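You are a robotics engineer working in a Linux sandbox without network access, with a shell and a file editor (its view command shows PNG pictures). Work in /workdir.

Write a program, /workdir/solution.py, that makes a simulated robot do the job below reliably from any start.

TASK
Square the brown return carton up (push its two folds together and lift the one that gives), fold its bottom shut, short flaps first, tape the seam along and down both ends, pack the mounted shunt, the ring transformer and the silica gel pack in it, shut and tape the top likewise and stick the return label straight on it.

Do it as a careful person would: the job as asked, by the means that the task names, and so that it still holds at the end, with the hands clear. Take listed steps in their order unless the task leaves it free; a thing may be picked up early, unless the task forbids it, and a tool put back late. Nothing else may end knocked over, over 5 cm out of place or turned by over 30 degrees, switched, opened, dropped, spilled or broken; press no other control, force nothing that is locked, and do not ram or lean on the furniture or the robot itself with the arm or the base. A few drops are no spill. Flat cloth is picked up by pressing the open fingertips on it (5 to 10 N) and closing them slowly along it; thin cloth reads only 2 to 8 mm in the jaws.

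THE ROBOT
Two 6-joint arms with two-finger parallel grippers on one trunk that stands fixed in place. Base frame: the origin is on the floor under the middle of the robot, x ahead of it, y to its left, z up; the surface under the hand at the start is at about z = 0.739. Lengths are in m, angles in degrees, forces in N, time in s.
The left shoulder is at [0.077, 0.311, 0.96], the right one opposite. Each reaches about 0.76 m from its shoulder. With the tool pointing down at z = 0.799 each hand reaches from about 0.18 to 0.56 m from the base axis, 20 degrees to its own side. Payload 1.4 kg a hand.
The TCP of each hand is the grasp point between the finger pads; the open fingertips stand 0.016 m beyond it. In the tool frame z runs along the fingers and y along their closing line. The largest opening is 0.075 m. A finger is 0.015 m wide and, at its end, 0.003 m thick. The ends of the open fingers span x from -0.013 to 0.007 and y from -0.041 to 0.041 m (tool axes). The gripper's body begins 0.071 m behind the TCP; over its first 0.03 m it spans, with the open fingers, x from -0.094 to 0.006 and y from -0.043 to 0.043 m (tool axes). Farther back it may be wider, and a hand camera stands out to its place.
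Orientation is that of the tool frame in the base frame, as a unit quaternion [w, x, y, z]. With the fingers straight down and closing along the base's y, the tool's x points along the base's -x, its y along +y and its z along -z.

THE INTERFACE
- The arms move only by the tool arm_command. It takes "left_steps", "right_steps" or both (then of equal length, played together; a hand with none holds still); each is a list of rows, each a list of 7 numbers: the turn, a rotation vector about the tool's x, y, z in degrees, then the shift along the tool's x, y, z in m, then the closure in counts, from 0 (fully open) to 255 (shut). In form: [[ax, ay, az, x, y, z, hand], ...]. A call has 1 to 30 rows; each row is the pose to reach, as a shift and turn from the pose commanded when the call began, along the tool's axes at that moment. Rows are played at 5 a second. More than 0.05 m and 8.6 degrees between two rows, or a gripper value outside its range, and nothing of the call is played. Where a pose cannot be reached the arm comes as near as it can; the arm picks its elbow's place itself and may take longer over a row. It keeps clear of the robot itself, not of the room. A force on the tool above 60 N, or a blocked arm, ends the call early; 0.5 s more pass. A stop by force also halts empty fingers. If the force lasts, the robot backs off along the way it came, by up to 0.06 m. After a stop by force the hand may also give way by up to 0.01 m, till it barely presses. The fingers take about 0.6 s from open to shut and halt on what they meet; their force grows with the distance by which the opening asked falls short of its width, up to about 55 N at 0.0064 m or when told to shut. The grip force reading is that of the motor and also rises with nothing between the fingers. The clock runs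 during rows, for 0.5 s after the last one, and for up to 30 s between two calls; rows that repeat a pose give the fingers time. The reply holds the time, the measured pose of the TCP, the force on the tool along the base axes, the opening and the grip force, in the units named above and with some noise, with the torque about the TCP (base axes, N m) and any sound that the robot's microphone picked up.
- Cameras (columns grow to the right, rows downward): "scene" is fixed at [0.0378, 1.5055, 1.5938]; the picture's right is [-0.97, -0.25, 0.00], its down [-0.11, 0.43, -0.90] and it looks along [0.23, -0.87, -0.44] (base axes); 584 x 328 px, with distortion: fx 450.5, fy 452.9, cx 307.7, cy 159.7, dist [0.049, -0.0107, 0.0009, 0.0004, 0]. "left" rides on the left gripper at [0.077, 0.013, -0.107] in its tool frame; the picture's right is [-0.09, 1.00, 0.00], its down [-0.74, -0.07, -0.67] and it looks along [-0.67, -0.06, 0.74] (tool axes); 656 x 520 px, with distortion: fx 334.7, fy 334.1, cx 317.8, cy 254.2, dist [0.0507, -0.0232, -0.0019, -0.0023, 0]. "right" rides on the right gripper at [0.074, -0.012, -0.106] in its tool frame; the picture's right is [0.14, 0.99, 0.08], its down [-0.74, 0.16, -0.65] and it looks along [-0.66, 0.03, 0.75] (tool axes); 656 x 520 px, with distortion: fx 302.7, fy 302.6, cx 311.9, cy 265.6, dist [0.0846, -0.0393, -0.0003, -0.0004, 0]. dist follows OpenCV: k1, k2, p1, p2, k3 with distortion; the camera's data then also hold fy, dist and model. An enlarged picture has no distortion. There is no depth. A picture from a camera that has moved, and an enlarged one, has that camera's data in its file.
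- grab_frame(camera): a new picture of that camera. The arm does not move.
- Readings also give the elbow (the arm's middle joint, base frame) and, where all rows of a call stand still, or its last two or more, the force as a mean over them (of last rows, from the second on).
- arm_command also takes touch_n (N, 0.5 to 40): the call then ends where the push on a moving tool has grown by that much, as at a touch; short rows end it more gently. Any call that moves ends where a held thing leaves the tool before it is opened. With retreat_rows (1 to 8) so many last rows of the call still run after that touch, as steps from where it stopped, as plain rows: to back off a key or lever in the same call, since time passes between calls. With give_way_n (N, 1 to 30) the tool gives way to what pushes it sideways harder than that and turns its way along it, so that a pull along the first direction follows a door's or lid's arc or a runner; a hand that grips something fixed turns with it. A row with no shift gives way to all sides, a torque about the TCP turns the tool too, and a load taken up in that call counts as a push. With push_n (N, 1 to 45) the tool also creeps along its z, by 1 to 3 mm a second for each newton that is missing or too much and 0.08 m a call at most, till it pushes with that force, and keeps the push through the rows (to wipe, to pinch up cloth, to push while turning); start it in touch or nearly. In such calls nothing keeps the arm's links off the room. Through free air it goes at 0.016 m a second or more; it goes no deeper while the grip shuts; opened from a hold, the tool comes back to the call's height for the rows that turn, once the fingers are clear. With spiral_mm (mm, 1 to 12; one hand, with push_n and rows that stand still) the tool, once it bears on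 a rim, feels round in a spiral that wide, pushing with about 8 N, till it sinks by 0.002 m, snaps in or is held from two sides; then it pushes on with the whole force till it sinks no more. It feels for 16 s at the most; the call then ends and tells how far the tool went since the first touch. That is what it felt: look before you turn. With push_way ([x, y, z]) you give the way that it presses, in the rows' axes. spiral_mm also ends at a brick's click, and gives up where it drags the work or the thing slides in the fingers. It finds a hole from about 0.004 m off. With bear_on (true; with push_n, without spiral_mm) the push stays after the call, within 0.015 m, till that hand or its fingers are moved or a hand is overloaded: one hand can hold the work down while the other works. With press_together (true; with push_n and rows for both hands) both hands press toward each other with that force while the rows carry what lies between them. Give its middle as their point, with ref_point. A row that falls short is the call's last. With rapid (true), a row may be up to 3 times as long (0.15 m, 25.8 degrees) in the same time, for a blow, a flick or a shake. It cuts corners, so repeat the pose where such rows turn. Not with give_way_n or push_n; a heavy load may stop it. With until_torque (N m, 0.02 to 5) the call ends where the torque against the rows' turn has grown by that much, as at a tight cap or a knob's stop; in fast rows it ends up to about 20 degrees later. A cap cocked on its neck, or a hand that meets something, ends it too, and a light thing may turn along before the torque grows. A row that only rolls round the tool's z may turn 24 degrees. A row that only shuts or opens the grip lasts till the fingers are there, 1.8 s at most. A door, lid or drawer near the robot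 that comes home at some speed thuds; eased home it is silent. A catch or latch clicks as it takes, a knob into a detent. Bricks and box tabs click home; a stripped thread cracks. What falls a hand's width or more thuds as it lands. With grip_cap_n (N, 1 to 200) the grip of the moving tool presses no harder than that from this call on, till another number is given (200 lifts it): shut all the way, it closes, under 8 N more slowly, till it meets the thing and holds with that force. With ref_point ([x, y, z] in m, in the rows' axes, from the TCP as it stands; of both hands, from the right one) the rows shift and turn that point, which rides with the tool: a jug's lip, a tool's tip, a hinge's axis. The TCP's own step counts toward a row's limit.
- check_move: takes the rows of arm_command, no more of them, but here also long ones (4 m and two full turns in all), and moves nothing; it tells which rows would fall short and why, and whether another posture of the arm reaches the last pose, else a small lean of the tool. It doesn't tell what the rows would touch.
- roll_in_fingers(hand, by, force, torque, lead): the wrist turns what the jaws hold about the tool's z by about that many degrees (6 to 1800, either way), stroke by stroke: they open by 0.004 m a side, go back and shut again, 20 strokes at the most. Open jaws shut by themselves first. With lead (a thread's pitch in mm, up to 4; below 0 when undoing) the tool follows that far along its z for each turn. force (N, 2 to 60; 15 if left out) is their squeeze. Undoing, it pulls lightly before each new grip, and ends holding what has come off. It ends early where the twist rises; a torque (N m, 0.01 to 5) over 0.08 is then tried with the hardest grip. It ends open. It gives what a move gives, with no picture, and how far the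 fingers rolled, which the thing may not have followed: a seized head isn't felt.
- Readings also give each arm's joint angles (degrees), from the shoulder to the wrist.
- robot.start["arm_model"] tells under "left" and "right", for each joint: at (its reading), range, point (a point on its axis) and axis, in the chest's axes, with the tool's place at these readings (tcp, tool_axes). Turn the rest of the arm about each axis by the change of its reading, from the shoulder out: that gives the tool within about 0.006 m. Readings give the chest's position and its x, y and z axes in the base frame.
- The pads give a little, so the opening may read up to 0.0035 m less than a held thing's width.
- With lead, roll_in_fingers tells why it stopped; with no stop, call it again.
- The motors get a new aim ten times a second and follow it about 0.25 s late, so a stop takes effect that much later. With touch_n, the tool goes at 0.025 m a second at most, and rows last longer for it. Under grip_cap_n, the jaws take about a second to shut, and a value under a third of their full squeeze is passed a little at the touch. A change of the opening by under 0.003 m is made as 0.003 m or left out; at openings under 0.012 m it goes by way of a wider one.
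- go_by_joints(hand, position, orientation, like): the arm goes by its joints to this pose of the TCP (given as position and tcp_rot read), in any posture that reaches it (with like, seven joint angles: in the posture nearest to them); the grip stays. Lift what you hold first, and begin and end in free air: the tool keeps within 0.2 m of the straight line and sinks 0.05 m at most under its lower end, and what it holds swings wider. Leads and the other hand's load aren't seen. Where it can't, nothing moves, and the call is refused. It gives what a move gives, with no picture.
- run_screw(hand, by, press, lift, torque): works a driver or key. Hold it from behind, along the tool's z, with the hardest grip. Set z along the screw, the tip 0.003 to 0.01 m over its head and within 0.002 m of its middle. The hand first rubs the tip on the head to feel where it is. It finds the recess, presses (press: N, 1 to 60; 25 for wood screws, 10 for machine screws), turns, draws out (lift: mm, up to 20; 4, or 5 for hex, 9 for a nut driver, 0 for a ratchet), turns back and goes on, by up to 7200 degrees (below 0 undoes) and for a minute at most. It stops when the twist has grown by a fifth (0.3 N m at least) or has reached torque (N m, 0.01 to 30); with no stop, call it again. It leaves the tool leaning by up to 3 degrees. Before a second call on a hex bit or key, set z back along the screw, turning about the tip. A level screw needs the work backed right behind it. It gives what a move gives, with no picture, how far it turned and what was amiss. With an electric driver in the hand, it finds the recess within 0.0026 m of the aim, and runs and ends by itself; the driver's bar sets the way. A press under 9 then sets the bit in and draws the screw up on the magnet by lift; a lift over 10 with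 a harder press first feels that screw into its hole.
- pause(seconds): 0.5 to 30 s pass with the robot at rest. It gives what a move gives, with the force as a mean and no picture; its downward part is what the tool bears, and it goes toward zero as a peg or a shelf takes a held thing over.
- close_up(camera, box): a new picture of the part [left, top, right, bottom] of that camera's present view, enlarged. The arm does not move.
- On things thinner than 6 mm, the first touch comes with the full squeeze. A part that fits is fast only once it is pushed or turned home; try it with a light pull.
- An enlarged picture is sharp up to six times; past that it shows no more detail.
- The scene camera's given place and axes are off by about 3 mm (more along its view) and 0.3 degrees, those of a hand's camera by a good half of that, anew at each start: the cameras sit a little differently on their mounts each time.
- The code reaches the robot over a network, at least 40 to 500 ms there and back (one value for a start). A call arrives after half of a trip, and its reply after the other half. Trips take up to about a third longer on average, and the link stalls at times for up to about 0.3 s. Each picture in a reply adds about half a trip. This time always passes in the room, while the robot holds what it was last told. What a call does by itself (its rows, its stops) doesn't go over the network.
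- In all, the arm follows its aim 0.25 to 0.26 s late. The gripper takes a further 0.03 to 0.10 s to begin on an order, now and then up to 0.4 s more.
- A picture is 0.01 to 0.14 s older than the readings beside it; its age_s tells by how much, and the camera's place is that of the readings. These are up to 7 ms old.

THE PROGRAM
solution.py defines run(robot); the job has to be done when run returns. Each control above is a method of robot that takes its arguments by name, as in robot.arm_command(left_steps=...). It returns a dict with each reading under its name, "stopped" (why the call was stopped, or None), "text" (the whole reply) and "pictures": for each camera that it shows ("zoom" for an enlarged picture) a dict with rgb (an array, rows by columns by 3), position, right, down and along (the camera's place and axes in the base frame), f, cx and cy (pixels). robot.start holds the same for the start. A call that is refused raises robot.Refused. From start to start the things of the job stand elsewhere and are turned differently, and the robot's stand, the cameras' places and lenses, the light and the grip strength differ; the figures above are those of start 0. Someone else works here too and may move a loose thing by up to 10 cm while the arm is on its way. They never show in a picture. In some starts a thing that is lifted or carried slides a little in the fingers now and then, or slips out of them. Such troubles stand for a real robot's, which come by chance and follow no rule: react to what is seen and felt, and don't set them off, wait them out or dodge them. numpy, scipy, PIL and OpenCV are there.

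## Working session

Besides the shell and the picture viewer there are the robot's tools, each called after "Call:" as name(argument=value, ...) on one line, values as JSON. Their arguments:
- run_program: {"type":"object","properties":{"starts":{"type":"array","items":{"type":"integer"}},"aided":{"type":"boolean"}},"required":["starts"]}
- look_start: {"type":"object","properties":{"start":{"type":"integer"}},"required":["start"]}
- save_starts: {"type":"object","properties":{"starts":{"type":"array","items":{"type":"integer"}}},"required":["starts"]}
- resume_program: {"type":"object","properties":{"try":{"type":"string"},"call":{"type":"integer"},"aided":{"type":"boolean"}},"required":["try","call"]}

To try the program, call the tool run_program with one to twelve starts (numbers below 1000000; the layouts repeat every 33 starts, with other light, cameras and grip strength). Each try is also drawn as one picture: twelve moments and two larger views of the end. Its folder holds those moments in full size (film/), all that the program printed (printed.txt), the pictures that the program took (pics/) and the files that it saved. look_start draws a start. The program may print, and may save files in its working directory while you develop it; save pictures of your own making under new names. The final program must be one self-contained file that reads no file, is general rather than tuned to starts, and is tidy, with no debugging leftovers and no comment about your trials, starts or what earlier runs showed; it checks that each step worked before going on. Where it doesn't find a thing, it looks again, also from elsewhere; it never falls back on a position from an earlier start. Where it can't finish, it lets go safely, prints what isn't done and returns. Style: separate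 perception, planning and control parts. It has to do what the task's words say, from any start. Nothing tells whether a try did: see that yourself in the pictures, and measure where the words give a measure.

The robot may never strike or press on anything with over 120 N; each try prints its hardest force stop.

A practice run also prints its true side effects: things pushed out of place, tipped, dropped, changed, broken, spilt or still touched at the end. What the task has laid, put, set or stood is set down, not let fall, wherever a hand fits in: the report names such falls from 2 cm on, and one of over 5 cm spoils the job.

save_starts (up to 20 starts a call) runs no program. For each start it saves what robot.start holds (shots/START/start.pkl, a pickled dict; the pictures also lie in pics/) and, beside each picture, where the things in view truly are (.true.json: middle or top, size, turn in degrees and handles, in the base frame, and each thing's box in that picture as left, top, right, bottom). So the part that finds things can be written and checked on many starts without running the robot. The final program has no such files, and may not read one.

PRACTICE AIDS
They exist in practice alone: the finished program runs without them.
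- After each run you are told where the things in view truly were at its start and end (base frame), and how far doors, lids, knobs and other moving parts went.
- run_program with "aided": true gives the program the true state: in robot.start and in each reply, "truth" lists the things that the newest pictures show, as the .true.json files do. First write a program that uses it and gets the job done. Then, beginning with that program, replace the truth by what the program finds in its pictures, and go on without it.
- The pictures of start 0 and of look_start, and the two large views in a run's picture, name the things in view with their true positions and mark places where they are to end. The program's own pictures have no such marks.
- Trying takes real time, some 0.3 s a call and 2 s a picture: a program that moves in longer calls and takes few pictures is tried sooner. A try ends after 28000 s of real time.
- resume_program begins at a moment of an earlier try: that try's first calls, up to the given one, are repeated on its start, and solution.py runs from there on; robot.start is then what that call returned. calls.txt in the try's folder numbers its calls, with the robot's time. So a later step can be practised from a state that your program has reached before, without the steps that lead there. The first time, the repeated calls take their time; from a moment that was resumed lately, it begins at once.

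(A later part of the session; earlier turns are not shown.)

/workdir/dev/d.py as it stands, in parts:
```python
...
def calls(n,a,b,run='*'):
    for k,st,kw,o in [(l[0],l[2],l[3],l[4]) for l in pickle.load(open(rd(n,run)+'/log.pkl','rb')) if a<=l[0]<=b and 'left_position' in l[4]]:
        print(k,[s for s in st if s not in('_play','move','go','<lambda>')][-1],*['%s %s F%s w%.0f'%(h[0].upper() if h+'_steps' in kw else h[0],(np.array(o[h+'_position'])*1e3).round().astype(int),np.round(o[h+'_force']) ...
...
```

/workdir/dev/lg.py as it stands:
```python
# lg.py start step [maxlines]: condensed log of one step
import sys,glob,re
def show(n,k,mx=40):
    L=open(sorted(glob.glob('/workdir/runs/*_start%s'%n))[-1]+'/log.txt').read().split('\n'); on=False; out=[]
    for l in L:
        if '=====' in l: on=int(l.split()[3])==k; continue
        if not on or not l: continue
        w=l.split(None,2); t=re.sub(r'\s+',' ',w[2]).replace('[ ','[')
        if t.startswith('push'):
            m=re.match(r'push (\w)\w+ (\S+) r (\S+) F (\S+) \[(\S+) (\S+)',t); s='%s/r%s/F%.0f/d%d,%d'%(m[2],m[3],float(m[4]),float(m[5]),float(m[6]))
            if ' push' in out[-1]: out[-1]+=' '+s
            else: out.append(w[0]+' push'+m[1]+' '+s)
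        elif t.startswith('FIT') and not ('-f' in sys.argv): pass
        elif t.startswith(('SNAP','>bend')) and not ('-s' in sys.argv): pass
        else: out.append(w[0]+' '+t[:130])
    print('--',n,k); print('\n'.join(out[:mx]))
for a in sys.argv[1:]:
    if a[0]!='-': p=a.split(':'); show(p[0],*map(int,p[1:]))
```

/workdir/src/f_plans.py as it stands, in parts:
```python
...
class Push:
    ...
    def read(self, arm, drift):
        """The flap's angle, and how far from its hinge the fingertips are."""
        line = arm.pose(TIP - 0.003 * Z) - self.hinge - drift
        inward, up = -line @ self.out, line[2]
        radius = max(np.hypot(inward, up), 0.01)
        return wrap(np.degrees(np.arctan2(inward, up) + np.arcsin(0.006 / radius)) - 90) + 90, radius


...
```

View /workdir/runs/067_start35/film.png

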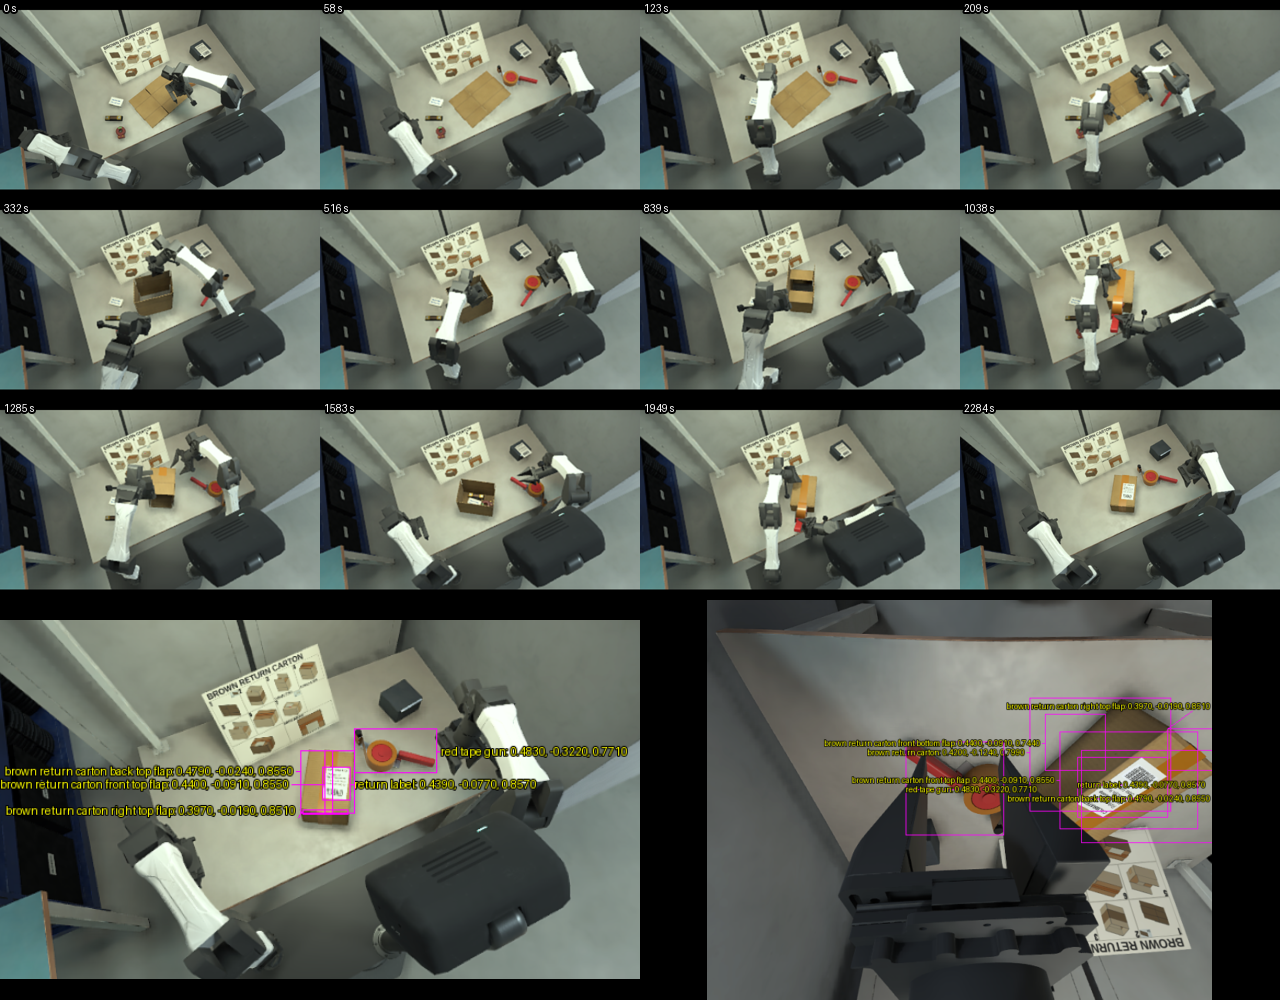

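```bash
cd /workdir && mkdir -p bak && cp -r src bak/src067; for s in 35 37 38 42 44 57; do echo "-- $s"; python3 dev/lg.py $s:2:400 | grep -E "push|CARTON" | grep -B1 -A1 push | grep -v '^--' | cut -c1-175 | head -15; done
```

```text
-- 35
155 CARTON [0.429 0.006 0.872] yaw -90 up 0 op 79 fl [0 0 0 0 0 0 0 0]
164 pushr 20/r65/F4/d-1,-2 35/r61/F4/d-1,-2 50/r55/F5/d-1,-1 51/r53/F5/d-1,0 54/r52/F7/d-1,0 57/r50/F9/d-1,0 62/r47/F11/d-1,-1 64/r45/F12/d-1,0 69/r42/F14/d-1,0 75/r37/F16/d-1
183 CARTON [0.418 0.082 0.872] yaw -91 up 0 op 94 fl [0 0 0 0 0 0 0 0]
198 CARTON [0.434 -0.004 0.872] yaw -90 up 0 op 88 fl [0 0 0 0 0 0 0 0]
207 pushr 21/r67/F4/d-3,-2 34/r59/F4/d-4,-2 44/r54/F5/d-3,-1 48/r56/F6/d-1,0 49/r56/F7/d0,1 54/r54/F9/d0,0 57/r51/F11/d0,0 61/r48/F13/d0,0 66/r44/F14/d0,0 72/r38/F16/d1,1
225 CARTON [0.418 0.048 0.872] yaw -90 up 0 op 93 fl [0 0 0 0 0 0 0 0]
240 CARTON [0.429 -0.001 0.872] yaw -89 up 0 op 88 fl [0 0 0 0 0 0 0 0]
249 pushr 21/r66/F4/d-1,-2 31/r63/F4/d-3,-1 40/r52/F5/d-3,-1 43/r52/F6/d-2,-1 48/r50/F8/d-2,-1 54/r47/F10/d-2,-1 55/r46/F11/d-1,0 59/r45/F13/d-1,0 63/r43/F15/d0,0 67/r39/F16/d
267 CARTON [0.428 0.024 0.872] yaw -90 up 0 op 100 fl [0 9 0 0 0 0 0 0]
276 pushl 22/r66/F4/d-2,2 43/r65/F4/d-3,1 63/r61/F4/d-2,1 80/r58/F3/d-2,0 95/r55/F3/d-2,-1 122/r53/F3/d-2,-1 148/r54/F2/d-2,-2
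291 CARTON [0.399 -0.031 0.872] yaw -79 up 0 op 50 fl [0 7 0 0 0 0 0 0]
311 CARTON [0.437 0.01 0.872] yaw -90 up 0 op 58 fl [0 0 0 0 0 0 0 0]
320 pushr 20/r68/F4/d0,-2 41/r68/F4/d0,-1 59/r66/F4/d0,0 77/r64/F4/d0,0 96/r61/F4/d1,1 110/r59/F3/d1,1 125/r58/F4/d1,2 130/r59/F4/d1,2 139/r58/F6/d1,3 145/r58/F7/d1,3
338 CARTON [0.453 0.04 0.872] yaw -90 up 0 op 87 fl [0 123 0 0 0 0 0 0]
353 CARTON [0.431 0.006 0.872] yaw -90 up 0 op 87 fl [0 119 0 0 0 0 0 0]
-- 37
176 CARTON [0.425 0.007 0.876] yaw -89 up 0 op 73 fl [0 0 0 0 0 0 0 0]
185 pushr 20/r65/F4/d-1,-2 34/r60/F4/d-1,-2 47/r54/F5/d-1,-2 50/r53/F5/d-1,-2 51/r53/F7/d-1,-2 55/r52/F9/d-2,-2 56/r50/F11/d-1,-2 59/r49/F13/d-2,-2 62/r47/F15/d-2,-2 67/r43/F1
203 CARTON [0.448 0.067 0.876] yaw -77 up 0 op 89 fl [0 0 0 0 0 0 0 0]
218 CARTON [0.423 -0.002 0.876] yaw -89 up 0 op 87 fl [0 0 0 0 0 0 0 0]
227 pushr 20/r65/F4/d-1,-2 33/r61/F4/d-1,-2 42/r53/F5/d-1,-2 45/r53/F6/d-1,-1 46/r54/F8/d-1,-1 48/r54/F10/d-1,-2 50/r53/F12/d-1,-2 54/r52/F14/d-1,-2 55/r51/F15/d-1,-2 57/r50/F
245 CARTON [0.419 0.03 0.876] yaw -89 up 0 op 104 fl [0 8 0 0 0 0 0 0]
262 CARTON [0.423 0.006 0.876] yaw -90 up 0 op 89 fl [0 9 0 0 0 0 0 0]
271 pushr 28/r63/F4/d-1,-1 35/r60/F5/d-2,-1 41/r51/F6/d-2,-1 51/r40/F7/d-3,-1 51/r40/F8/d-2,0 52/r40/F10/d-2,0 54/r38/F12/d-3,-1 57/r37/F14/d-3,-1 60/r34/F16/d-3,-1
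288 CARTON [0.421 0.029 0.876] yaw -90 up 0 op 102 fl [0 12 0 0 0 0 0 0]
297 pushl 23/r67/F4/d-2,3 44/r65/F4/d-2,2 65/r62/F3/d-2,2 81/r59/F3/d-2,1 97/r57/F3/d-1,1 122/r56/F3/d-1,0 147/r55/F2/d-2,0
312 CARTON [0.394 -0.031 0.876] yaw -82 up 0 op 47 fl [0 7 0 0 0 0 0 0]
327 CARTON [0.436 0.013 0.876] yaw -90 up 0 op 58 fl [0 7 0 0 0 0 0 0]
337 pushr 28/r67/F4/d-1,-3 49/r67/F4/d0,-1 65/r66/F4/d-1,-1 82/r64/F4/d-1,-1 101/r60/F4/d0,0 119/r58/F4/d1,2 129/r61/F4/d1,2 153/r61/F4/d0,3
353 CARTON [0.449 0.049 0.876] yaw -90 up 0 op 86 fl [0 120 0 0 0 0 0 0]
368 CARTON [0.423 -0.001 0.876] yaw -90 up 0 op 86 fl [0 125 0 0 0 0 0 0]
-- 38
139 CARTON [0.445 -0.002 0.872] yaw -90 up 0 op 75 fl [0 0 0 0 0 0 0 0]
148 pushr 20/r63/F4/d0,-1 36/r61/F4/d-2,-1 55/r56/F4/d-2,-1 72/r56/F4/d-2,-1 79/r49/F4/d-2,0 83/r45/F6/d-2,0 88/r41/F7/d-2,1 94/r36/F9/d-2,2 95/r34/F10/d-2,3 98/r32/F12/d-3,3 
168 CARTON [0.44 0.077 0.872] yaw -84 up 0 op 93 fl [0 0 0 0 0 0 0 0]
184 CARTON [0.452 -0.002 0.872] yaw -90 up 0 op 91 fl [0 0 0 0 0 0 0 0]
193 pushl 23/r68/F4/d-1,2 45/r67/F4/d-1,2 62/r62/F3/d-1,2 78/r59/F3/d0,0 93/r55/F3/d-1,0 110/r54/F4/d-1,-1 143/r54/F4/d-2,-1 166/r57/F2/d-2,-1
209 CARTON [0.426 -0.051 0.872] yaw -84 up 0 op 53 fl [0 0 0 0 0 0 0 0]
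225 CARTON [0.452 0.011 0.872] yaw -90 up 0 op 59 fl [0 0 0 0 0 0 0 0]
234 pushr 20/r68/F4/d-1,-3 34/r58/F4/d-2,-2 38/r52/F5/d-2,-1 47/r41/F6/d-2,-1 62/r30/F8/d-2,-1 100/r17/F8/d-3,1
248 CARTON [0.45 0.07 0.872] yaw -92 up 0 op 96 fl [0 12 0 0 0 0 0 0]
263 CARTON [0.448 -0.004 0.872] yaw -90 up 0 op 77 fl [0 10 0 0 0 0 0 0]
272 pushr 27/r63/F4/d-1,-2 46/r62/F5/d1,-1 64/r61/F4/d0,-1 84/r58/F4/d0,0 103/r59/F4/d0,1 119/r60/F4/d1,2 129/r61/F4/d1,3 139/r60/F5/d1,4 145/r58/F6/d1,4 147/r57/F6/d1,4
290 CARTON [0.452 0.005 0.872] yaw -90 up 0 op 86 fl [0 129 0 0 0 0 0 0]
295 CARTON [0.452 0.005 0.872] yaw -89 up 0 op 86 fl [0 141 0 0 0 0 0 0]
304 pushl 18/r65/F4/d0,1 39/r64/F5/d0,1 58/r63/F4/d0,1 73/r62/F4/d0,0 79/r61/F4/d0,0 81/r60/F6/d0,0 83/r59/F8/d0,-1 85/r59/F9/d0,0 132/r66/F11/d0,-1 174/r63/F8/d1,-4
322 CARTON [0.455 0.006 0.872] yaw -90 up 0 op 88 fl [0 85 0 99 0 0 0 0]
-- 42
140 CARTON [0.426 0.002 0.875] yaw -90 up 0 op 74 fl [0 0 0 0 0 0 0 0]
149 pushr 21/r65/F4/d-1,-3 41/r61/F4/d-1,-2 63/r58/F4/d-2,-2 74/r54/F3/d-2,-1 80/r50/F4/d-2,0 84/r46/F5/d-2,0 89/r42/F7/d-2,0 96/r38/F9/d-2,1 97/r35/F10/d-2,2 99/r34/F12/d-2,2
170 CARTON [0.403 0.096 0.875] yaw -94 up 0 op 93 fl [0 0 0 0 0 0 0 0]
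185 CARTON [0.427 0.003 0.875] yaw -89 up 0 op 91 fl [0 0 0 0 0 0 0 0]
194 pushl 22/r68/F4/d-1,1 46/r65/F4/d-2,1 63/r63/F3/d-2,1 78/r61/F3/d-1,0 98/r58/F4/d-2,0 126/r55/F3/d-2,-1 153/r55/F2/d-3,-1
209 CARTON [0.399 -0.042 0.875] yaw -80 up 0 op 50 fl [0 0 0 0 0 0 0 0]
224 CARTON [0.434 0.006 0.875] yaw -90 up 0 op 58 fl [0 0 0 0 0 0 0 0]
233 pushr 20/r66/F4/d-1,-2 36/r60/F4/d-1,-2 46/r45/F4/d-2,-1 66/r35/F5/d-2,-1 81/r28/F5/d-4,5 78/r24/F5/d-4,6
247 CARTON [0.435 0.107 0.875] yaw -87 up 0 op 87 fl [0 9 0 0 0 0 0 0]
262 CARTON [0.425 -0.008 0.875] yaw -90 up 0 op 76 fl [0 10 0 0 0 0 0 0]
271 pushr 29/r65/F4/d-1,-2 49/r65/F4/d0,-1 67/r64/F4/d0,0 87/r60/F4/d1,1 105/r60/F4/d0,2 118/r62/F3/d1,2 131/r61/F4/d1,3 141/r60/F4/d1,3 146/r59/F5/d1,4
288 CARTON [0.431 0.004 0.875] yaw -90 up 0 op 89 fl [0 104 0 0 0 0 0 0]
293 CARTON [0.431 0.006 0.875] yaw -90 up 0 op 88 fl [0 105 0 0 0 0 0 0]
302 pushl 18/r65/F4/d-1,2 39/r65/F5/d-1,2 58/r63/F4/d-1,1 76/r61/F4/d-1,1 91/r58/F4/d0,0 108/r55/F4/d0,-1 128/r61/F4/d0,-1 151/r60/F4/d0,-2
318 CARTON [0.435 0.006 0.875] yaw -90 up 0 op 87 fl [0 85 0 88 0 0 0 0]
-- 44
141 CARTON [0.43 0.011 0.868] yaw -90 up 0 op 76 fl [0 0 0 0 0 0 0 0]
150 pushr 21/r68/F4/d-2,-3 42/r63/F4/d-2,-3 63/r61/F4/d-2,-2 74/r56/F3/d-3,-1 81/r50/F4/d-3,1 87/r46/F5/d-3,2 92/r42/F7/d-4,2 95/r39/F8/d-5,3 97/r37/F10/d-4,4 101/r34/F12/d-4,
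170 CARTON [0.418 0.084 0.868] yaw -92 up 0 op 95 fl [0 0 0 0 0 0 0 0]
185 CARTON [0.433 -0.002 0.868] yaw -90 up 0 op 91 fl [0 0 0 0 0 0 0 0]
194 pushl 22/r64/F4/d-1,1 37/r65/F4/d-2,2 44/r63/F4/d-1,0 67/r65/F6/d-2,0 88/r62/F5/d-2,0 116/r56/F4/d-2,-2 145/r54/F3/d-3,-3
209 CARTON [0.402 -0.07 0.868] yaw -86 up 0 op 54 fl [0 0 0 0 0 0 0 0]
224 CARTON [0.431 0.01 0.868] yaw -90 up 0 op 58 fl [0 0 0 0 0 0 0 0]
233 pushr 20/r66/F4/d-1,-2 36/r62/F4/d-2,-2 49/r52/F4/d-2,-1 66/r56/F5/d-2,-1 79/r51/F5/d-2,1 85/r45/F6/d-2,2 92/r40/F7/d-2,3 96/r35/F8/d-2,5 98/r34/F10/d-2,5 102/r31/F12/d-2,
253 CARTON [0.431 0.107 0.868] yaw -82 up 0 op 93 fl [0 0 0 0 0 0 0 0]
268 CARTON [0.433 -0.002 0.868] yaw -90 up 0 op 90 fl [0 0 0 0 0 0 0 0]
277 pushl 23/r65/F4/d-1,2 39/r65/F4/d-2,2 48/r63/F4/d0,0 69/r63/F5/d0,0 90/r61/F5/d-1,0 120/r55/F4/d-1,-1 148/r54/F2/d0,-2
292 CARTON [0.402 -0.071 0.868] yaw -87 up 0 op 54 fl [0 0 0 0 0 0 0 0]
312 CARTON [0.43 0.007 0.868] yaw -90 up 0 op 58 fl [0 0 0 0 0 0 0 0]
321 pushr 21/r68/F4/d-2,-2 37/r59/F4/d-2,-1 47/r46/F4/d-1,1 58/r37/F5/d-1,1 78/r36/F6/d0,2 76/r31/F6/d1,5 79/r32/F8/d1,5 80/r31/F10/d1,5 88/r27/F12/d1,5 104/r20/F13/d1,6
339 CARTON [0.427 0.101 0.868] yaw -83 up 0 op 82 fl [0 8 0 0 0 0 0 0]
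-- 57
153 CARTON [0.422 0.006 0.871] yaw -90 up 0 op 73 fl [0 0 0 0 0 0 0 0]
162 pushr 19/r66/F4/d-1,-1 30/r64/F4/d-3,-1 39/r52/F5/d-4,0 53/r42/F6/d-4,0 66/r47/F7/d-4,0 71/r42/F7/d-4,1 73/r39/F9/d-4,1 76/r38/F11/d-4,1 81/r35/F12/d-4,1 87/r30/F14/d-4,2 
181 CARTON [0.455 0.078 0.871] yaw -70 up 0 op 86 fl [0 0 0 0 0 0 0 0]
196 CARTON [0.425 -0.001 0.871] yaw -90 up 0 op 86 fl [0 0 0 0 0 0 0 0]
205 pushr 20/r65/F4/d-1,-2 35/r59/F4/d-2,-2 42/r55/F5/d-2,-1 43/r55/F6/d-2,0 46/r53/F8/d-2,-1 49/r53/F10/d-2,-1 51/r53/F12/d-2,-1 53/r52/F14/d-2,-1 56/r51/F16/d-2,-1 58/r49/F1
223 CARTON [0.413 0.044 0.871] yaw -89 up 0 op 104 fl [0 8 0 0 0 0 0 0]
238 CARTON [0.43 -0.019 0.871] yaw -90 up 0 op 88 fl [0 7 0 0 0 0 0 0]
248 pushr 29/r67/F4/d-2,-2 36/r60/F4/d-2,-2 39/r58/F5/d-2,-2 41/r56/F7/d-2,-2 45/r53/F9/d-3,-3 49/r48/F11/d-3,-3 67/r31/F13/d-4,-3 65/r28/F12/d-4,-2 69/r29/F15/d-4,-2 71/r28/F
266 CARTON [0.426 0.007 0.871] yaw -91 up 0 op 103 fl [0 17 0 0 0 0 0 0]
275 pushl 22/r69/F4/d-2,2 36/r63/F4/d-2,2 52/r58/F4/d-2,2 63/r53/F5/d-3,1 73/r48/F5/d-2,1 77/r43/F6/d-2,0 81/r40/F8/d-3,0 87/r36/F10/d-3,0 95/r29/F11/d-2,-2 97/r25/F12/d-2,-3 
294 CARTON [0.405 -0.036 0.871] yaw -83 up 0 op 65 fl [0 13 0 0 0 0 0 0]
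315 CARTON [0.428 0.009 0.871] yaw -90 up 0 op 71 fl [0 10 0 0 0 0 0 0]
324 pushr 31/r66/F4/d-1,-3 51/r65/F4/d1,-1 69/r65/F4/d0,0 87/r60/F4/d1,1 106/r60/F4/d1,2 124/r61/F3/d1,2 132/r61/F3/d2,3 141/r61/F4/d2,4 154/r58/F5/d1,4
341 CARTON [0.435 0.029 0.871] yaw -90 up 0 op 87 fl [0 126 0 0 0 0 0 0]
350 pushl 18/r63/F4/d-1,2 40/r65/F5/d-1,2 59/r63/F4/d-1,1 76/r61/F4/d0,1 80/r60/F4/d0,0 81/r60/F5/d0,0 82/r59/F8/d0,0 83/r58/F10/d1,-1 84/r57/F12/d1,-1 85/r57/F14/d1,-1 87/r57
```

```bash
cd /workdir && cat > dev/t.py <<'E'
exec(open('/workdir/dev/d.py').read())
calls(34,162,185)
E
python3 dev/t.py; cat dev/o.py dev/lg.py dev/v.py; for s in 34 35 57 44; do grep -E "push|CARTON|short_flap|=====" runs/065_start$s/log.txt | sed -n '/===== 2/,$p' | sed 's/ t[0-9]* / /' | awk '/push/{printf "%s/%s/%s ",$4,$6,$8;next}{print}' | sed -n 3,9p | cut -c1-220; done
```

```text
163 pinch L [350  91 993] F[ 4 -2  2] w39 r [ 247 -123 1184] F[ 2 -1 -3] w32 
164 grip L [351  90 993] F[ 4 -3  2] w3 r [ 247 -123 1184] F[ 1 -1 -3] w32 
165 grip l [351  90 993] F[ 4 -2  2] w3 R [ 246 -124 1186] F[ 2  0 -2] w74 
166 follow l [351  90 993] F[ 4 -3  2] w3 R [ 424 -162  987] F[-6  1 -2] w74 
168 bend L [349  88 994] F[-1  3  2] w3 R [424 -84 993] F[-4 -4 -1] w74 
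169 bend L [349  88 993] F[0 1 3] w3 R [437 -59 983] F[-4 -4 -1] w61 
170 bend L [350  89 993] F[0 1 0] w3 R [443 -46 968] F[-5 -6  1] w44 
171 bend L [350  90 993] F[1 1 0] w3 R [452 -44 962] F[-3 -8  5] w44 
172 bend L [350  91 993] F[-1  0  0] w3 R [456 -45 958] F[ -3 -10   8] w44 
173 bend L [350  91 993] F[0 1 0] w3 R [459 -46 956] F[ -1 -10  10] w44 
174 bend L [349  91 993] F[-2  1  1] w3 R [460 -47 953] F[ 0 -9 12] w44 
175 bend L [350  91 993] F[0 0 1] w3 R [462 -49 950] F[  0 -10  14] w44 
176 bend L [350  92 993] F[-1 -1  0] w3 R [462 -50 948] F[  0 -11  17] w44 
177 bend L [350  93 993] F[ 0 -2  1] w3 R [461 -51 947] F[ 1 -8 19] w44 
178 bend L [350  93 993] F[-1 -2 -1] w3 R [461 -52 945] F[ 2 -8 21] w44 
179 bend L [350  93 993] F[ 0 -4  1] w3 R [461 -55 942] F[ 2 -9 22] w44 
180 pause l [350  93 993] F[ 0 -3  2] w3 r [461 -55 942] F[ 2 -8 22] w44 
181 bend L [344  92 993] F[2 0 3] w3 R [447 -48 968] F[7 3 2] w44 
182 bend l [344  92 993] F[1 0 4] w3 R [445 -48 998] F[-5 -3 -3] w44 
183 grip L [346  90 994] F[1 0 2] w35 r [440 -48 998] F[-5 -2 -2] w44 
184 fold_short_flaps L [ 349   91 1036] F[-5  3 -4] w35 r [440 -48 998] F[-4 -3 -2] w44 
185 follow L [ 254  156 1170] F[2 0 3] w35 r [439 -48 998] F[-6 -2 -3] w44 
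# o.py start call [call...]: both grippers against the last believed carton, three orthographic views in the lid frame
exec(open('/workdir/dev/d.py').read())
def state(n,k):
    d=rd(n); cell=undump(sorted(glob.glob('/workdir/runs/*_start%d/*.ckpt'%n))[-1])[0]; L=pickle.load(open(d+'/log.pkl','rb'))
    o=[l[4] for l in L if l[0]<=k and 'left_position' in l[4]][-1]
    for h in HANDS: cell.bot[h].read(o)
    v=V(n,max(int(f[-8:-4]) for f in glob.glob(d+'/view_*') if int(f[-8:-4])<=k)); cell.carton=v[1]; cell.things=v[5]; return cell
def ortho(cell,F,sc=1100,t=''):
    ims=[]
    for a,b in((0,2),(1,2),(0,1)):
        im=np.full((400,440,3),255,np.uint8); P=lambda p:np.int32((F.local(p)[:,[a,b]]*[sc,-sc]+[220,240 if b==2 else 200]))
        for c in cell.carton.panels.corners(): cv2.polylines(im,[cv2.convexHull(P(c))],True,(150,100,30),1)
        for h,col in zip(HANDS,((0,0,255),(255,0,0))):
            for H in gripper_hulls(cell.bot[h].opening): cv2.polylines(im,[cv2.convexHull(P(cell.bot[h].pose(H)))],True,col,1)
            cv2.circle(im,tuple(map(int,P(cell.bot[h].pose([[.085,0,-.12]]))[0])),int(.015*sc),col,1)
        cv2.putText(im,'%s %s%s'%(t,'xyz'[a],'xyz'[b]),(4,20),0,.6,(0,0,0),1); ims.append(im)
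    return ims
if __name__=='__main__':
    ims=[]; n=int(sys.argv[1])
    for a in sys.argv[2:]:
        if ':' in a: n,a=a.split(':'); n=int(n)
        cell=state(n,int(a)); F=cell.carton.lid(-60); ims+=ortho(cell,F,t='%d:%s'%(n,a))
        for h in HANDS: P=cell.bot[h].pose; print(a,h,'tip',(F.local(P(TIP))*1e3).round(),'z',(P.R[:,2]@F.R).round(2),'x',(P.R[:,0]@F.R).round(2),'q',cell.bot[h].q.round())
    mont(ims,3)
# lg.py start step [maxlines]: condensed log of one step
import sys,glob,re
def show(n,k,mx=40):
    L=open(sorted(glob.glob('/workdir/runs/*_start%s'%n))[-1]+'/log.txt').read().split('\n'); on=False; out=[]
    for l in L:
        if '=====' in l: on=int(l.split()[3])==k; continue
        if not on or not l: continue
        w=l.split(None,2); t=re.sub(r'\s+',' ',w[2]).replace('[ ','[')
        if t.startswith('push'):
            m=re.match(r'push (\w)\w+ (\S+) r (\S+) F (\S+) \[(\S+) (\S+)',t); s='%s/r%s/F%.0f/d%d,%d'%(m[2],m[3],float(m[4]),float(m[5]),float(m[6]))
            if ' push' in out[-1]: out[-1]+=' '+s
            else: out.append(w[0]+' push'+m[1]+' '+s)
        elif t.startswith('FIT') and not ('-f' in sys.argv): pass
        elif t.startswith(('SNAP','>bend')) and not ('-s' in sys.argv): pass
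        else: out.append(w[0]+' '+t[:130])
    print('--',n,k); print('\n'.join(out[:mx]))
for a in sys.argv[1:]:
    if a[0]!='-': p=a.split(':'); show(p[0],*map(int,p[1:]))
# v.py start cols scale calls...  (views of the newest run; prefix s = snap)
exec(open('/workdir/dev/d.py').read())
ims=[]; n=int(sys.argv[1])
for a in sys.argv[4:]:
    if ':' in a: n,a=a.split(':'); n=int(n)
    if a[0]=='s':
        for f in sorted(glob.glob(rd(n)+'/snap_*%s*.jpg'%a[1:])): im=np.array(Image.open(f)); ims.append(tag(cv2.resize(im,(656,int(656*im.shape[0]/im.shape[1]))),f.split('snap_')[1][:-4]))
    else:
        v,c,*_=V(n,int(a.rstrip('c'))); im=v.rgb.copy()
        if a[-1]=='c': draw(im,v,c.panels)
        h,w=im.shape[:2]; an=np.degrees(np.arctan2(v.pose.R[2,0],-v.pose.R[2,1])); ims.append(tag(cv2.warpAffine(im,cv2.getRotationMatrix2D((w/2,h/2),180*(abs(an)>90),1),(w,h)),'%d:%s'%(n,a)))
mont(ims,int(sys.argv[2]),float(sys.argv[3]))
118 PAIR plan_short_flap [ 26. 151.  12.] [ 20. 118.   6.] gap 31
20/65/4.0 41/64/4.4 59/64/3.9 76/63/3.9 95/60/3.9 114/60/3.6 133/60/3.3 154/60/3.0 144 CARTON [0.443 0.036 0.879] yaw -90 up 0 op 88 fl [ 5 92 -2  1  0  1  0  0]
159 CARTON [ 0.408 -0.001  0.879] yaw -90 up 0 op 88 fl [ 5 92 -2  1  0  1  0  0]
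159 PAIR plan_short_flap [ 15. 128.  14.] [ 28. 151.  44.] gap 37
-1/60/4.0 1/60/7.2 2/60/9.1 4/60/11.2 5/60/13.2 6/60/15.2 7/60/16.0 184 CARTON [ 0.411 -0.004  0.879] yaw -91 up 0 op 88 fl [ 5 92 -1  2  0  1  0  0]
184 PAIR plan_short_flap [ 16. 126.  14.] [ 30. 151.  44.] gap 41
4/60/4.0 5/60/6.8 6/60/8.8 7/60/10.9 9/61/12.9 10/60/15.0 10/61/16.0 208 CARTON [ 0.415 -0.011  0.879] yaw -92 up 0 op 88 fl [ 4 92 -1  2  0  1  0  0]
228 PAIR plan_short_flap [ 28. 148.  12.] [ 22. 120.   6.] gap 32
18/66/4.0 39/67/4.7 57/67/4.2 77/64/4.0 94/60/3.7 113/59/3.6 137/60/3.3 154/59/2.5 254 CARTON [0.45  0.033 0.871] yaw -90 up 0 op 90 fl [ 5 90 -2  2  0  1 -1  0]
269 CARTON [ 0.411 -0.002  0.871] yaw -91 up 0 op 88 fl [ 5 89 -2  1  0  1 -1  0]
269 PAIR plan_short_flap [ 15. 123.  14.] [ 30. 154.  42.] gap 40
2/61/4.0 3/61/6.8 5/61/8.8 6/61/10.8 7/61/12.9 9/61/14.9 10/61/16.0 294 CARTON [ 0.416 -0.005  0.871] yaw -92 up 0 op 88 fl [ 4 89 -2  3  0  1 -1  0]
294 PAIR plan_short_flap [ 16. 121.  14.] [ 31. 155.  43.] gap 44
5/61/4.0 7/61/6.6 8/61/8.6 9/61/10.7 11/61/12.7 12/62/14.8 12/62/16.0 318 CARTON [ 0.42  -0.01   0.871] yaw -92 up 0 op 88 fl [ 4 89 -2  3  0  1 -1  0]
299 CARTON [0.415 0.005 0.87 ] yaw -89 up 0 op 74 fl [ 3  1 -2  0  0  0  0  0]
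299 PAIR plan_short_flap [ 31. 151.  12.] [ 22. 128.   6.] gap 31
19/65/4.0 41/66/4.6 59/63/3.9 79/61/3.8 100/57/3.4 117/61/2.9 136/59/2.9 154/60/2.6 325 CARTON [0.42  0.022 0.87 ] yaw -89 up 0 op 91 fl [ 4 89 -2  2  0  0  0  0]
325 PAIR plan_short_flap [ 15. 127.  14.] [ 31. 152.  43.] gap 41
2/61/4.0 5/61/6.9 6/61/8.7 8/61/10.7 9/61/12.8 10/61/14.9 11/61/16.0 350 CARTON [0.422 0.016 0.87 ] yaw -89 up 0 op 88 fl [ 4 89 -2  2  0  0  0  0]
350 PAIR plan_short_flap [ 16. 125.  14.] [ 31. 152.  43.] gap 45
6/61/4.0 7/62/6.5 8/62/8.5 9/61/10.6 11/61/12.7 12/61/14.7 12/61/16.0 374 CARTON [0.426 0.011 0.87 ] yaw -90 up 0 op 88 fl [ 5 88 -2  2  0  0  0  0]
135 PAIR plan_short_flap [ 27. 152.  12.] [ 23. 123.   5.] gap 31
11/57/4.0 27/57/5.6 36/56/5.8 50/57/6.8 64/53/7.2 74/47/7.6 78/43/8.5 85/39/10.2 95/33/11.5 102/28/12.4 115/23/13.7 164 CARTON [0.423 0.09  0.869] yaw -90 up 0 op 93 fl [ 5  0 -1  3  0  0  0  0]
179 CARTON [ 0.431 -0.009  0.869] yaw -90 up 0 op 90 fl [ 5  3 -1  1  0  0  0  0]
179 PAIR plan_short_flap [ 20. 150.  11.] [ 16. 129.   4.] gap 36
7/60/4.0 13/60/6.3 13/60/7.8 18/60/10.0 19/60/11.6 23/60/13.6 31/62/15.3 35/60/16.0 205 CARTON [0.431 0.007 0.869] yaw -88 up 0 op 95 fl [ 5  3 -1  1  0  0  0  0]
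205 PAIR plan_short_flap [ 22. 129.   4.] [ 28. 149.  13.] gap 31
13/57/4.0 26/58/5.4 43/63/5.9 66/63/5.9 84/59/5.2 107/55/5.0 144/54/4.3 166/57/2.0 236 CARTON [ 0.314 -0.116  0.869] yaw -91 up 0 op 76 fl [14  0 -2 -1  0  0  0  0]
```

```bash
cd /workdir && python3 dev/o.py 34 168 169 && cat runs/067_start34/ckpts.txt | cut -c1-20
```

```text
168 left tip [-80. -78.  43.] z [ 0.5   0.05 -0.86] x [-0.86  0.05 -0.5 ] q [ 30.   5.  97.  57.  65. -56.]
168 right tip [ 74. -10.  50.] z [-0.79  0.04 -0.61] x [ 0.61  0.05 -0.79] q [ 18.  14.  94.  47.  42. -66.]
169 left tip [-80. -78.  43.] z [ 0.5   0.05 -0.86] x [-0.86  0.06 -0.5 ] q [ 30.   5.  98.  57.  65. -56.]
169 right tip [50.  4. 37.] z [-0.71  0.06 -0.7 ] x [ 0.71  0.06 -0.71] q [ 23.  19.  87.  48.  52. -62.]
1 65 182.2 9.3366048
2 127 318.9 10.27928
```

View /workdir/dev/m.png

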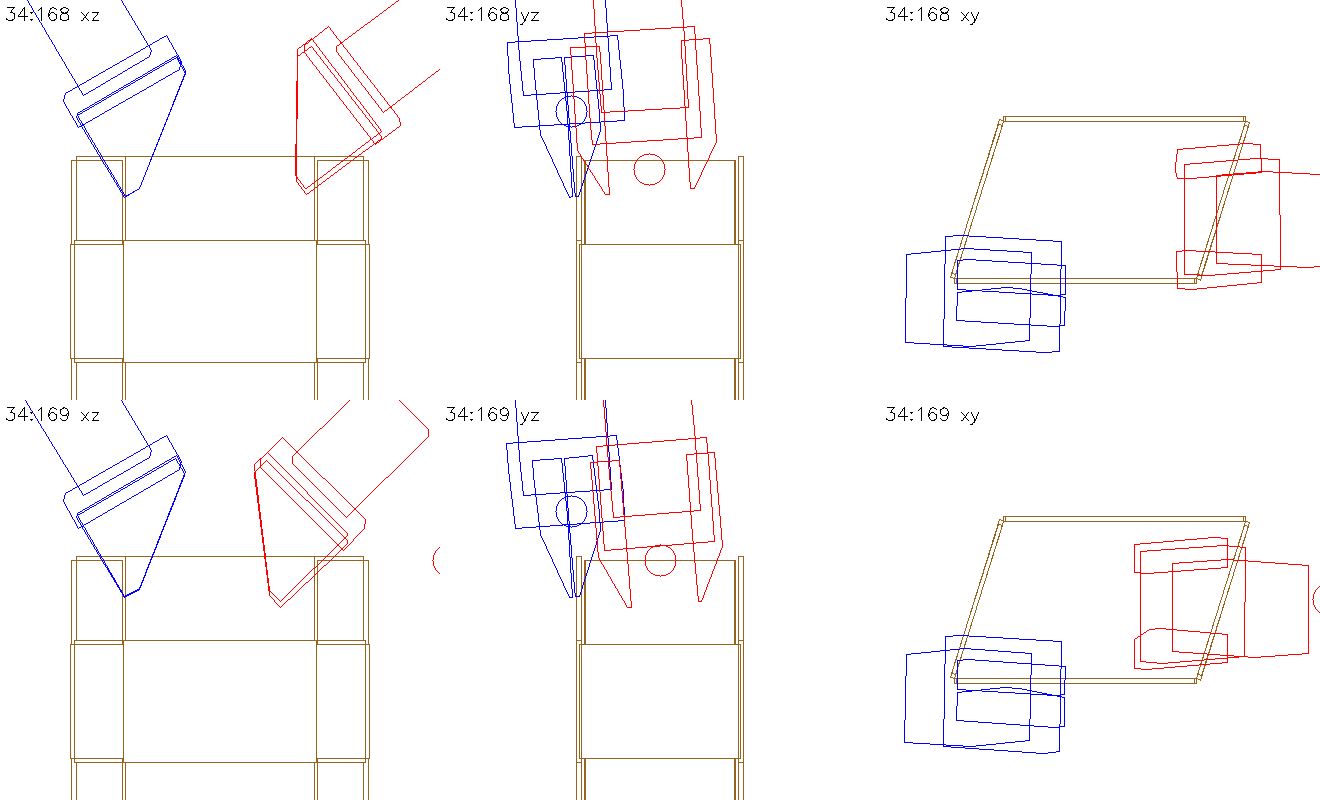

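```bash
cd /workdir && python3 dev/lg.py 37:10:22 57:10:16 35:10 44:10 38:10:40 | cut -c1-200
```

```text
-- 37 10
823 PLAN turn the carton [35. 105. 46.] ['left']
823 >carry_by_flap left
829 GRIP left 0.0025
842 CARTON [0.38 -0.141 0.809] yaw 154 up 1 op 87 fl [86 88 85 86 0 81 0 87]
842 PLAN turn the carton [18. 113. 44.] ['right']
842 >carry_by_flap right
848 GRIP right 0.0025
861 CARTON [0.378 -0.138 0.809] yaw 152 up 1 op 88 fl [86 88 85 86 10 80 0 87]
861 PLAN turn the carton [34. 115. 45.] ['left']
861 >carry_by_flap left
868 GRIP left 0.0027
877 CARTON [0.403 -0.091 0.809] yaw 144 up 1 op 88 fl [86 88 85 86 9 81 0 88]
877 PLAN turn the carton [21. 99. 45.] ['left']
877 >carry_by_flap left
883 GRIP left 0.0025
892 CARTON [0.402 -0.097 0.809] yaw 147 up 1 op 87 fl [86 88 85 86 10 80 0 87]
892 PLAN turn the carton [20. 102. 45.] ['left']
892 >carry_by_flap left
898 GRIP left 0.0025
907 CARTON [0.403 -0.102 0.809] yaw 148 up 1 op 88 fl [86 88 85 86 9 80 0 88]
907 >let_go
912 CARTON [0.402 -0.102 0.809] yaw 149 up 1 op 88 fl [86 88 85 86 10 81 0 88]
-- 57 10
894 PLAN turn the carton [34. 102. 46.] ['left']
894 >carry_by_flap left
900 GRIP left 0.0026
913 CARTON [0.386 -0.151 0.808] yaw 160 up 1 op 87 fl [83 90 82 86 0 86 0 89]
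913 PLAN turn the carton [21. 106. 44.] ['right']
913 >carry_by_flap right
919 GRIP right 0.0026
932 CARTON [0.382 -0.134 0.808] yaw 153 up 1 op 87 fl [83 90 82 86 0 82 0 87]
932 PLAN turn the carton [21. 106. 44.] ['right']
932 >carry_by_flap right
938 GRIP right 0.0026
951 CARTON [0.383 -0.135 0.808] yaw 153 up 1 op 88 fl [83 90 82 86 0 84 0 88]
951 PLAN turn the carton [21. 106. 44.] ['right']
951 >carry_by_flap right
957 GRIP right 0.0026
970 CARTON [0.382 -0.134 0.808] yaw 152 up 1 op 88 fl [83 90 82 86 7 83 0 88]
-- 35 10
805 PLAN turn the carton [34. 100. 46.] ['left']
805 >carry_by_flap left
812 GRIP left 0.0026
821 CARTON [0.455 -0.058 0.805] yaw 148 up 1 op 86 fl [87 90 85 87 0 84 0 88]
821 PAIR plan_long_flap [22. 114. 20.] [15. 42. 11.] gap 43
832 pushl 8/r59/F5/d-1,1 17/r58/F7/d-1,2 31/r52/F8/d-1,3 36/r46/F8/d-1,3 50/r47/F10/d-1,3 80/r48/F10/d-1,3 96/r45/F9/d-2,1
846 CARTON [0.456 -0.062 0.805] yaw 148 up 1 op 88 fl [87 90 85 87 0 86 51 88]
846 PAIR plan_long_flap [16. 88. 13.] [50. 118. 28.] gap 37
855 pushr 18/r57/F5/d-2,-2 30/r45/F6/d-3,-2 46/r42/F6/d-2,-2 67/r43/F6/d-2,-2 86/r41/F6/d0,-1
867 CARTON [0.457 -0.062 0.805] yaw 148 up 1 op 89 fl [87 90 85 87 46 84 50 86]
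-- 44 10
774 PLAN turn the carton [37. 101. 46.] ['left']
774 >carry_by_flap left
781 GRIP left 0.0025
790 CARTON [0.46 -0.039 0.8 ] yaw 150 up 1 op 87 fl [87 89 85 87 0 83 0 89]
790 PAIR plan_long_flap [20. 116. 22.] [21. 24. 7.] gap 61
801 pushl 10/r55/F5/d0,0 17/r50/F7/d0,1 22/r43/F8/d0,1 25/r43/F10/d0,1 48/r43/F11/d1,2 76/r43/F10/d0,1 96/r40/F9/d0,0
815 CARTON [0.46 -0.038 0.8 ] yaw 149 up 1 op 87 fl [87 89 85 87 0 87 47 89]
815 PAIR plan_long_flap [19. 92. 11.] [50. 112. 26.] gap 31
824 pushr 19/r56/F5/d-2,-2 37/r56/F6/d-2,-3 54/r56/F5/d-2,-2 69/r56/F5/d-2,-2 82/r55/F6/d-1,-2 91/r53/F6/d0,0
837 CARTON [0.461 -0.04 0.8 ] yaw 149 up 1 op 88 fl [87 89 85 87 51 84 51 87]
-- 38 10
825 PLAN turn the carton [25. 112. 40.] ['left']
825 >carry_by_flap left
831 GRIP left 0.0026
840 CARTON [0.481 -0.06 0.804] yaw 146 up 1 op 87 fl [87 90 85 85 0 85 0 79]
840 PAIR plan_long_flap [25. 107. 18.] [16. 46. 14.] gap 62
851 pushl 11/r50/F5/d-1,1 18/r51/F6/d0,1 24/r51/F8/d0,2 29/r51/F9/d-1,2 34/r49/F11/d0,2 36/r48/F12/d0,2 38/r48/F14/d0,2 40/r49/F16/d0,2
866 CARTON [0.483 -0.061 0.804] yaw 146 up 1 op 88 fl [87 90 85 85 0 85 9 79]
866 PAIR plan_long_flap [31. 109. 20.] [16. 46. 14.] gap 64
875 pushl 15/r43/F5/d0,0 22/r43/F7/d0,1 25/r39/F8/d0,1 29/r35/F10/d0,1 35/r28/F12/d0,1 51/r15/F13/d1,1
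888 CARTON [0.482 -0.059 0.804] yaw 146 up 1 op 88 fl [87 90 85 85 0 85 11 80]
888 PLAN turn the carton [22. 135. 41.] ['right']
888 >carry_by_flap right
894 GRIP right 0.0026
903 CARTON [0.486 -0.056 0.804] yaw 149 up 1 op 88 fl [87 90 85 85 0 83 11 79]
903 PAIR plan_long_flap [57. 118. 13.] [20. 46. 14.] gap 59
913 pushl 18/r55/F5/d0,1 22/r54/F7/d-1,2 25/r53/F9/d-1,2 27/r53/F11/d-1,2 31/r52/F12/d0,2 35/r51/F14/d0,3 40/r48/F16/d0,3 51/r31/F16/d0,2
928 CARTON [0.488 -0.054 0.804] yaw 150 up 1 op 88 fl [87 90 85 85 0 88 20 82]
928 PAIR plan_long_flap [29. 105. 18.] [21. 46. 14.] gap 68
937 pushl 26/r49/F5/d0,1 31/r49/F7/d0,1 35/r47/F9/d0,2 39/r47/F10/d0,2 45/r47/F12/d0,2 93/r54/F14/d0,2
950 CARTON [0.497 -0.037 0.804] yaw 141 up 1 op 87 fl [87 90 85 85 0 88 50 87]
950 >let_go
955 CARTON [0.496 -0.037 0.804] yaw 141 up 1 op 87 fl [87 90 85 85 0 89 47 88]
955 PLAN turn the carton [15. 131. 44.] ['right']
955 >carry_by_flap right
962 GRIP right 0.0026
971 CARTON [0.492 -0.046 0.804] yaw 149 up 1 op 88 fl [87 90 85 85 0 88 50 88]
971 PAIR plan_long_flap [33. 103. 11.] [35. 119. 20.] gap 34
982 pushr 20/r61/F5/d-3,-4 34/r53/F5/d-3,-4 49/r52/F6/d-2,-3 64/r52/F6/d-1,-2 79/r50/F6/d-1,-2 91/r47/F6/d1,1
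995 CARTON [0.494 -0.046 0.804] yaw 150 up 1 op 88 fl [87 90 85 85 23 87 50 88]
995 PAIR plan_long_flap [13. 92. 12.] [44. 111. 26.] gap 30
1003 FAIL approach the carton has moved
1003 FAIL bend the carton has moved
1003 >let_go
1012 CARTON [0.493 -0.046 0.804] yaw 149 up 1 op 87 fl [87 90 85 85 51 87 50 89]
```

```bash
cd /workdir && for s in 35 37 38 42 44 57; do python3 dev/lg.py $s:9 | grep -E "^--|push|CARTON" | cut -c1-200 | sed 's/\/d-*[0-9]*,-*[0-9]*//g' | tail -4; done; cat > dev/t.py <<'E'
exec(open('/workdir/dev/d.py').read())
calls(57,900,908); calls(57,938,946); calls(37,829,836)
E
python3 dev/t.py
```

```text
763 pushl 18/r67/F4 38/r66/F5 57/r66/F4 73/r65/F4 90/r63/F4 107/r63/F4 130/r59/F4 151/r57/F3
779 CARTON [0.431 -0.005 0.805] yaw 86 up 1 op 88 fl [87 90 85 87 0 84 0 0]
788 pushr 19/r60/F4 39/r63/F4 58/r63/F4 79/r63/F4 93/r63/F3 110/r60/F4 131/r58/F4 146/r59/F3
804 CARTON [0.431 -0.004 0.805] yaw 86 up 1 op 87 fl [87 90 85 87 0 85 0 93]
782 pushl 29/r63/F4 49/r63/F4 66/r63/F4 83/r63/F4 103/r62/F4 124/r61/F4 142/r60/F3
797 CARTON [0.44 -0.009 0.809] yaw 84 up 1 op 88 fl [86 88 85 86 0 82 0 0]
806 pushr 19/r60/F4 41/r64/F4 60/r64/F4 78/r63/F4 94/r61/F3 111/r59/F4 128/r59/F4 149/r60/F4
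822 CARTON [0.44 -0.009 0.809] yaw 84 up 1 op 87 fl [86 88 85 86 0 82 0 88]
776 pushl 20/r67/F4 42/r65/F4 59/r65/F4 78/r64/F4 95/r63/F4 112/r61/F4 133/r59/F3 148/r60/F3
792 CARTON [0.463 -0.011 0.804] yaw 87 up 1 op 88 fl [87 90 85 85 0 87 0 0]
801 pushr 20/r63/F4 41/r65/F4 58/r65/F4 78/r66/F4 93/r63/F3 110/r60/F4 126/r61/F4 127/r71/F4 128/r69/F6 129/r67/F8 130/r64/F10 132/r60/F1
824 CARTON [0.465 -0.008 0.804] yaw 86 up 1 op 87 fl [87 90 85 85 0 85 0 78]
720 pushl 20/r65/F4 42/r65/F4 62/r65/F4 78/r65/F3 97/r63/F3 115/r62/F3 135/r59/F3 146/r61/F3
736 CARTON [0.442 -0. 0.809] yaw 88 up 1 op 88 fl [86 89 84 87 0 85 0 0]
745 pushr 21/r60/F4 43/r63/F4 60/r63/F4 78/r64/F4 96/r63/F3 112/r61/F3 127/r60/F4 144/r59/F4
761 CARTON [0.444 -0.002 0.809] yaw 88 up 1 op 88 fl [86 89 84 87 0 85 0 85]
732 pushl 18/r64/F4 39/r64/F5 60/r64/F4 79/r62/F4 96/r62/F3 114/r59/F3 135/r60/F3 146/r60/F3
748 CARTON [0.435 -0.001 0.8 ] yaw 88 up 1 op 89 fl [87 89 85 87 0 83 0 0]
757 pushr 18/r60/F4 38/r65/F5 56/r61/F4 75/r61/F4 93/r60/F4 110/r57/F4 129/r56/F4 148/r63/F3
773 CARTON [0.437 -0. 0.8 ] yaw 88 up 1 op 88 fl [87 89 85 87 0 85 0 88]
852 pushl 18/r65/F4 41/r66/F5 60/r68/F4 77/r68/F4 93/r67/F4 110/r66/F4 130/r61/F4 148/r59/F3
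868 CARTON [0.442 -0.013 0.808] yaw 84 up 1 op 87 fl [83 90 82 86 0 85 0 0]
877 pushr 22/r61/F4 42/r63/F4 62/r64/F4 80/r64/F3 97/r64/F3 112/r63/F3 126/r62/F4 146/r61/F4
893 CARTON [0.443 -0.012 0.808] yaw 84 up 1 op 88 fl [83 90 82 86 0 83 0 87]
900 grip L [366 -12 922] F[0 1 6] w3 r [ 256 -371 1036] F[0 0 0] w45 
901 carry_by_flap L [ 364 -160  941] F[-14   4   6] w3 r [ 256 -371 1036] F[-1  1  1] w45 
902 carry_by_flap L [ 365 -159  941] F[-10  -3   9] w3 r [ 256 -371 1036] F[0 1 1] w45 
903 carry_by_flap L [ 365 -160  941] F[-10  -3   9] w3 r [ 256 -371 1036] F[1 0 0] w45 
904 grip L [ 384 -159  942] F[-8 -2  6] w32 r [ 256 -371 1036] F[0 1 1] w45 
905 carry_by_flap L [ 411 -126  976] F[-5  3 -2] w32 r [ 256 -371 1036] F[-1  0  0] w45 
906 follow L [ 419  161 1078] F[5 0 1] w32 r [ 256 -371 1036] F[ 0  1 -1] w45 
908 follow l [ 418  161 1078] F[4 0 2] w32 R [ 279 -165 1099] F[ 2 -1  3] w45 
938 grip l [ 263  371 1041] F[-2 -2  0] w32 R [ 350 -203  918] F[0 0 4] w3 
939 carry_by_flap l [ 263  371 1041] F[-2  0  0] w32 R [ 372 -166  935] F[-12  -9   9] w3 
940 carry_by_flap l [ 263  371 1041] F[ 0 -2  1] w32 R [ 372 -166  935] F[-13  -8  10] w3 
941 carry_by_flap l [ 263  371 1041] F[ 0 -2  0] w32 R [ 372 -166  935] F[-14  -9   9] w3 
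942 grip l [ 263  371 1041] F[-2 -1  0] w32 R [ 378 -150  929] F[-8 -7  7] w33 
943 carry_by_flap l [ 263  371 1041] F[ 0 -1  0] w32 R [ 408 -113  970] F[-4 -3 -1] w32 
944 follow L [ 348   85 1121] F[-4  4 -5] w32 r [ 408 -113  970] F[-4 -1  0] w32 
946 follow l [ 348   85 1120] F[-3  3 -5] w32 R [ 388 -263 1091] F[ 3 -2  1] w32 
829 grip L [353 -18 926] F[-2  2  5] w2 r [ 260 -378 1036] F[0 1 2] w44 
830 carry_by_flap L [ 352 -175  948] F[-13   4   4] w3 r [ 260 -378 1036] F[0 0 2] w44 
831 carry_by_flap L [ 353 -175  949] F[-9 -3  7] w3 r [ 260 -378 1036] F[1 0 3] w44 
832 carry_by_flap L [ 353 -175  949] F[-10  -2   8] w3 r [ 260 -378 1036] F[0 1 2] w44 
833 grip L [ 371 -170  948] F[-10   0   6] w32 r [ 260 -378 1036] F[1 2 2] w44 
834 carry_by_flap L [ 402 -141  985] F[-6  4 -2] w32 r [ 260 -378 1036] F[0 1 1] w44 
835 follow L [ 342   96 1141] F[ 3 -1  2] w32 r [ 260 -378 1036] F[1 1 3] w44 
```

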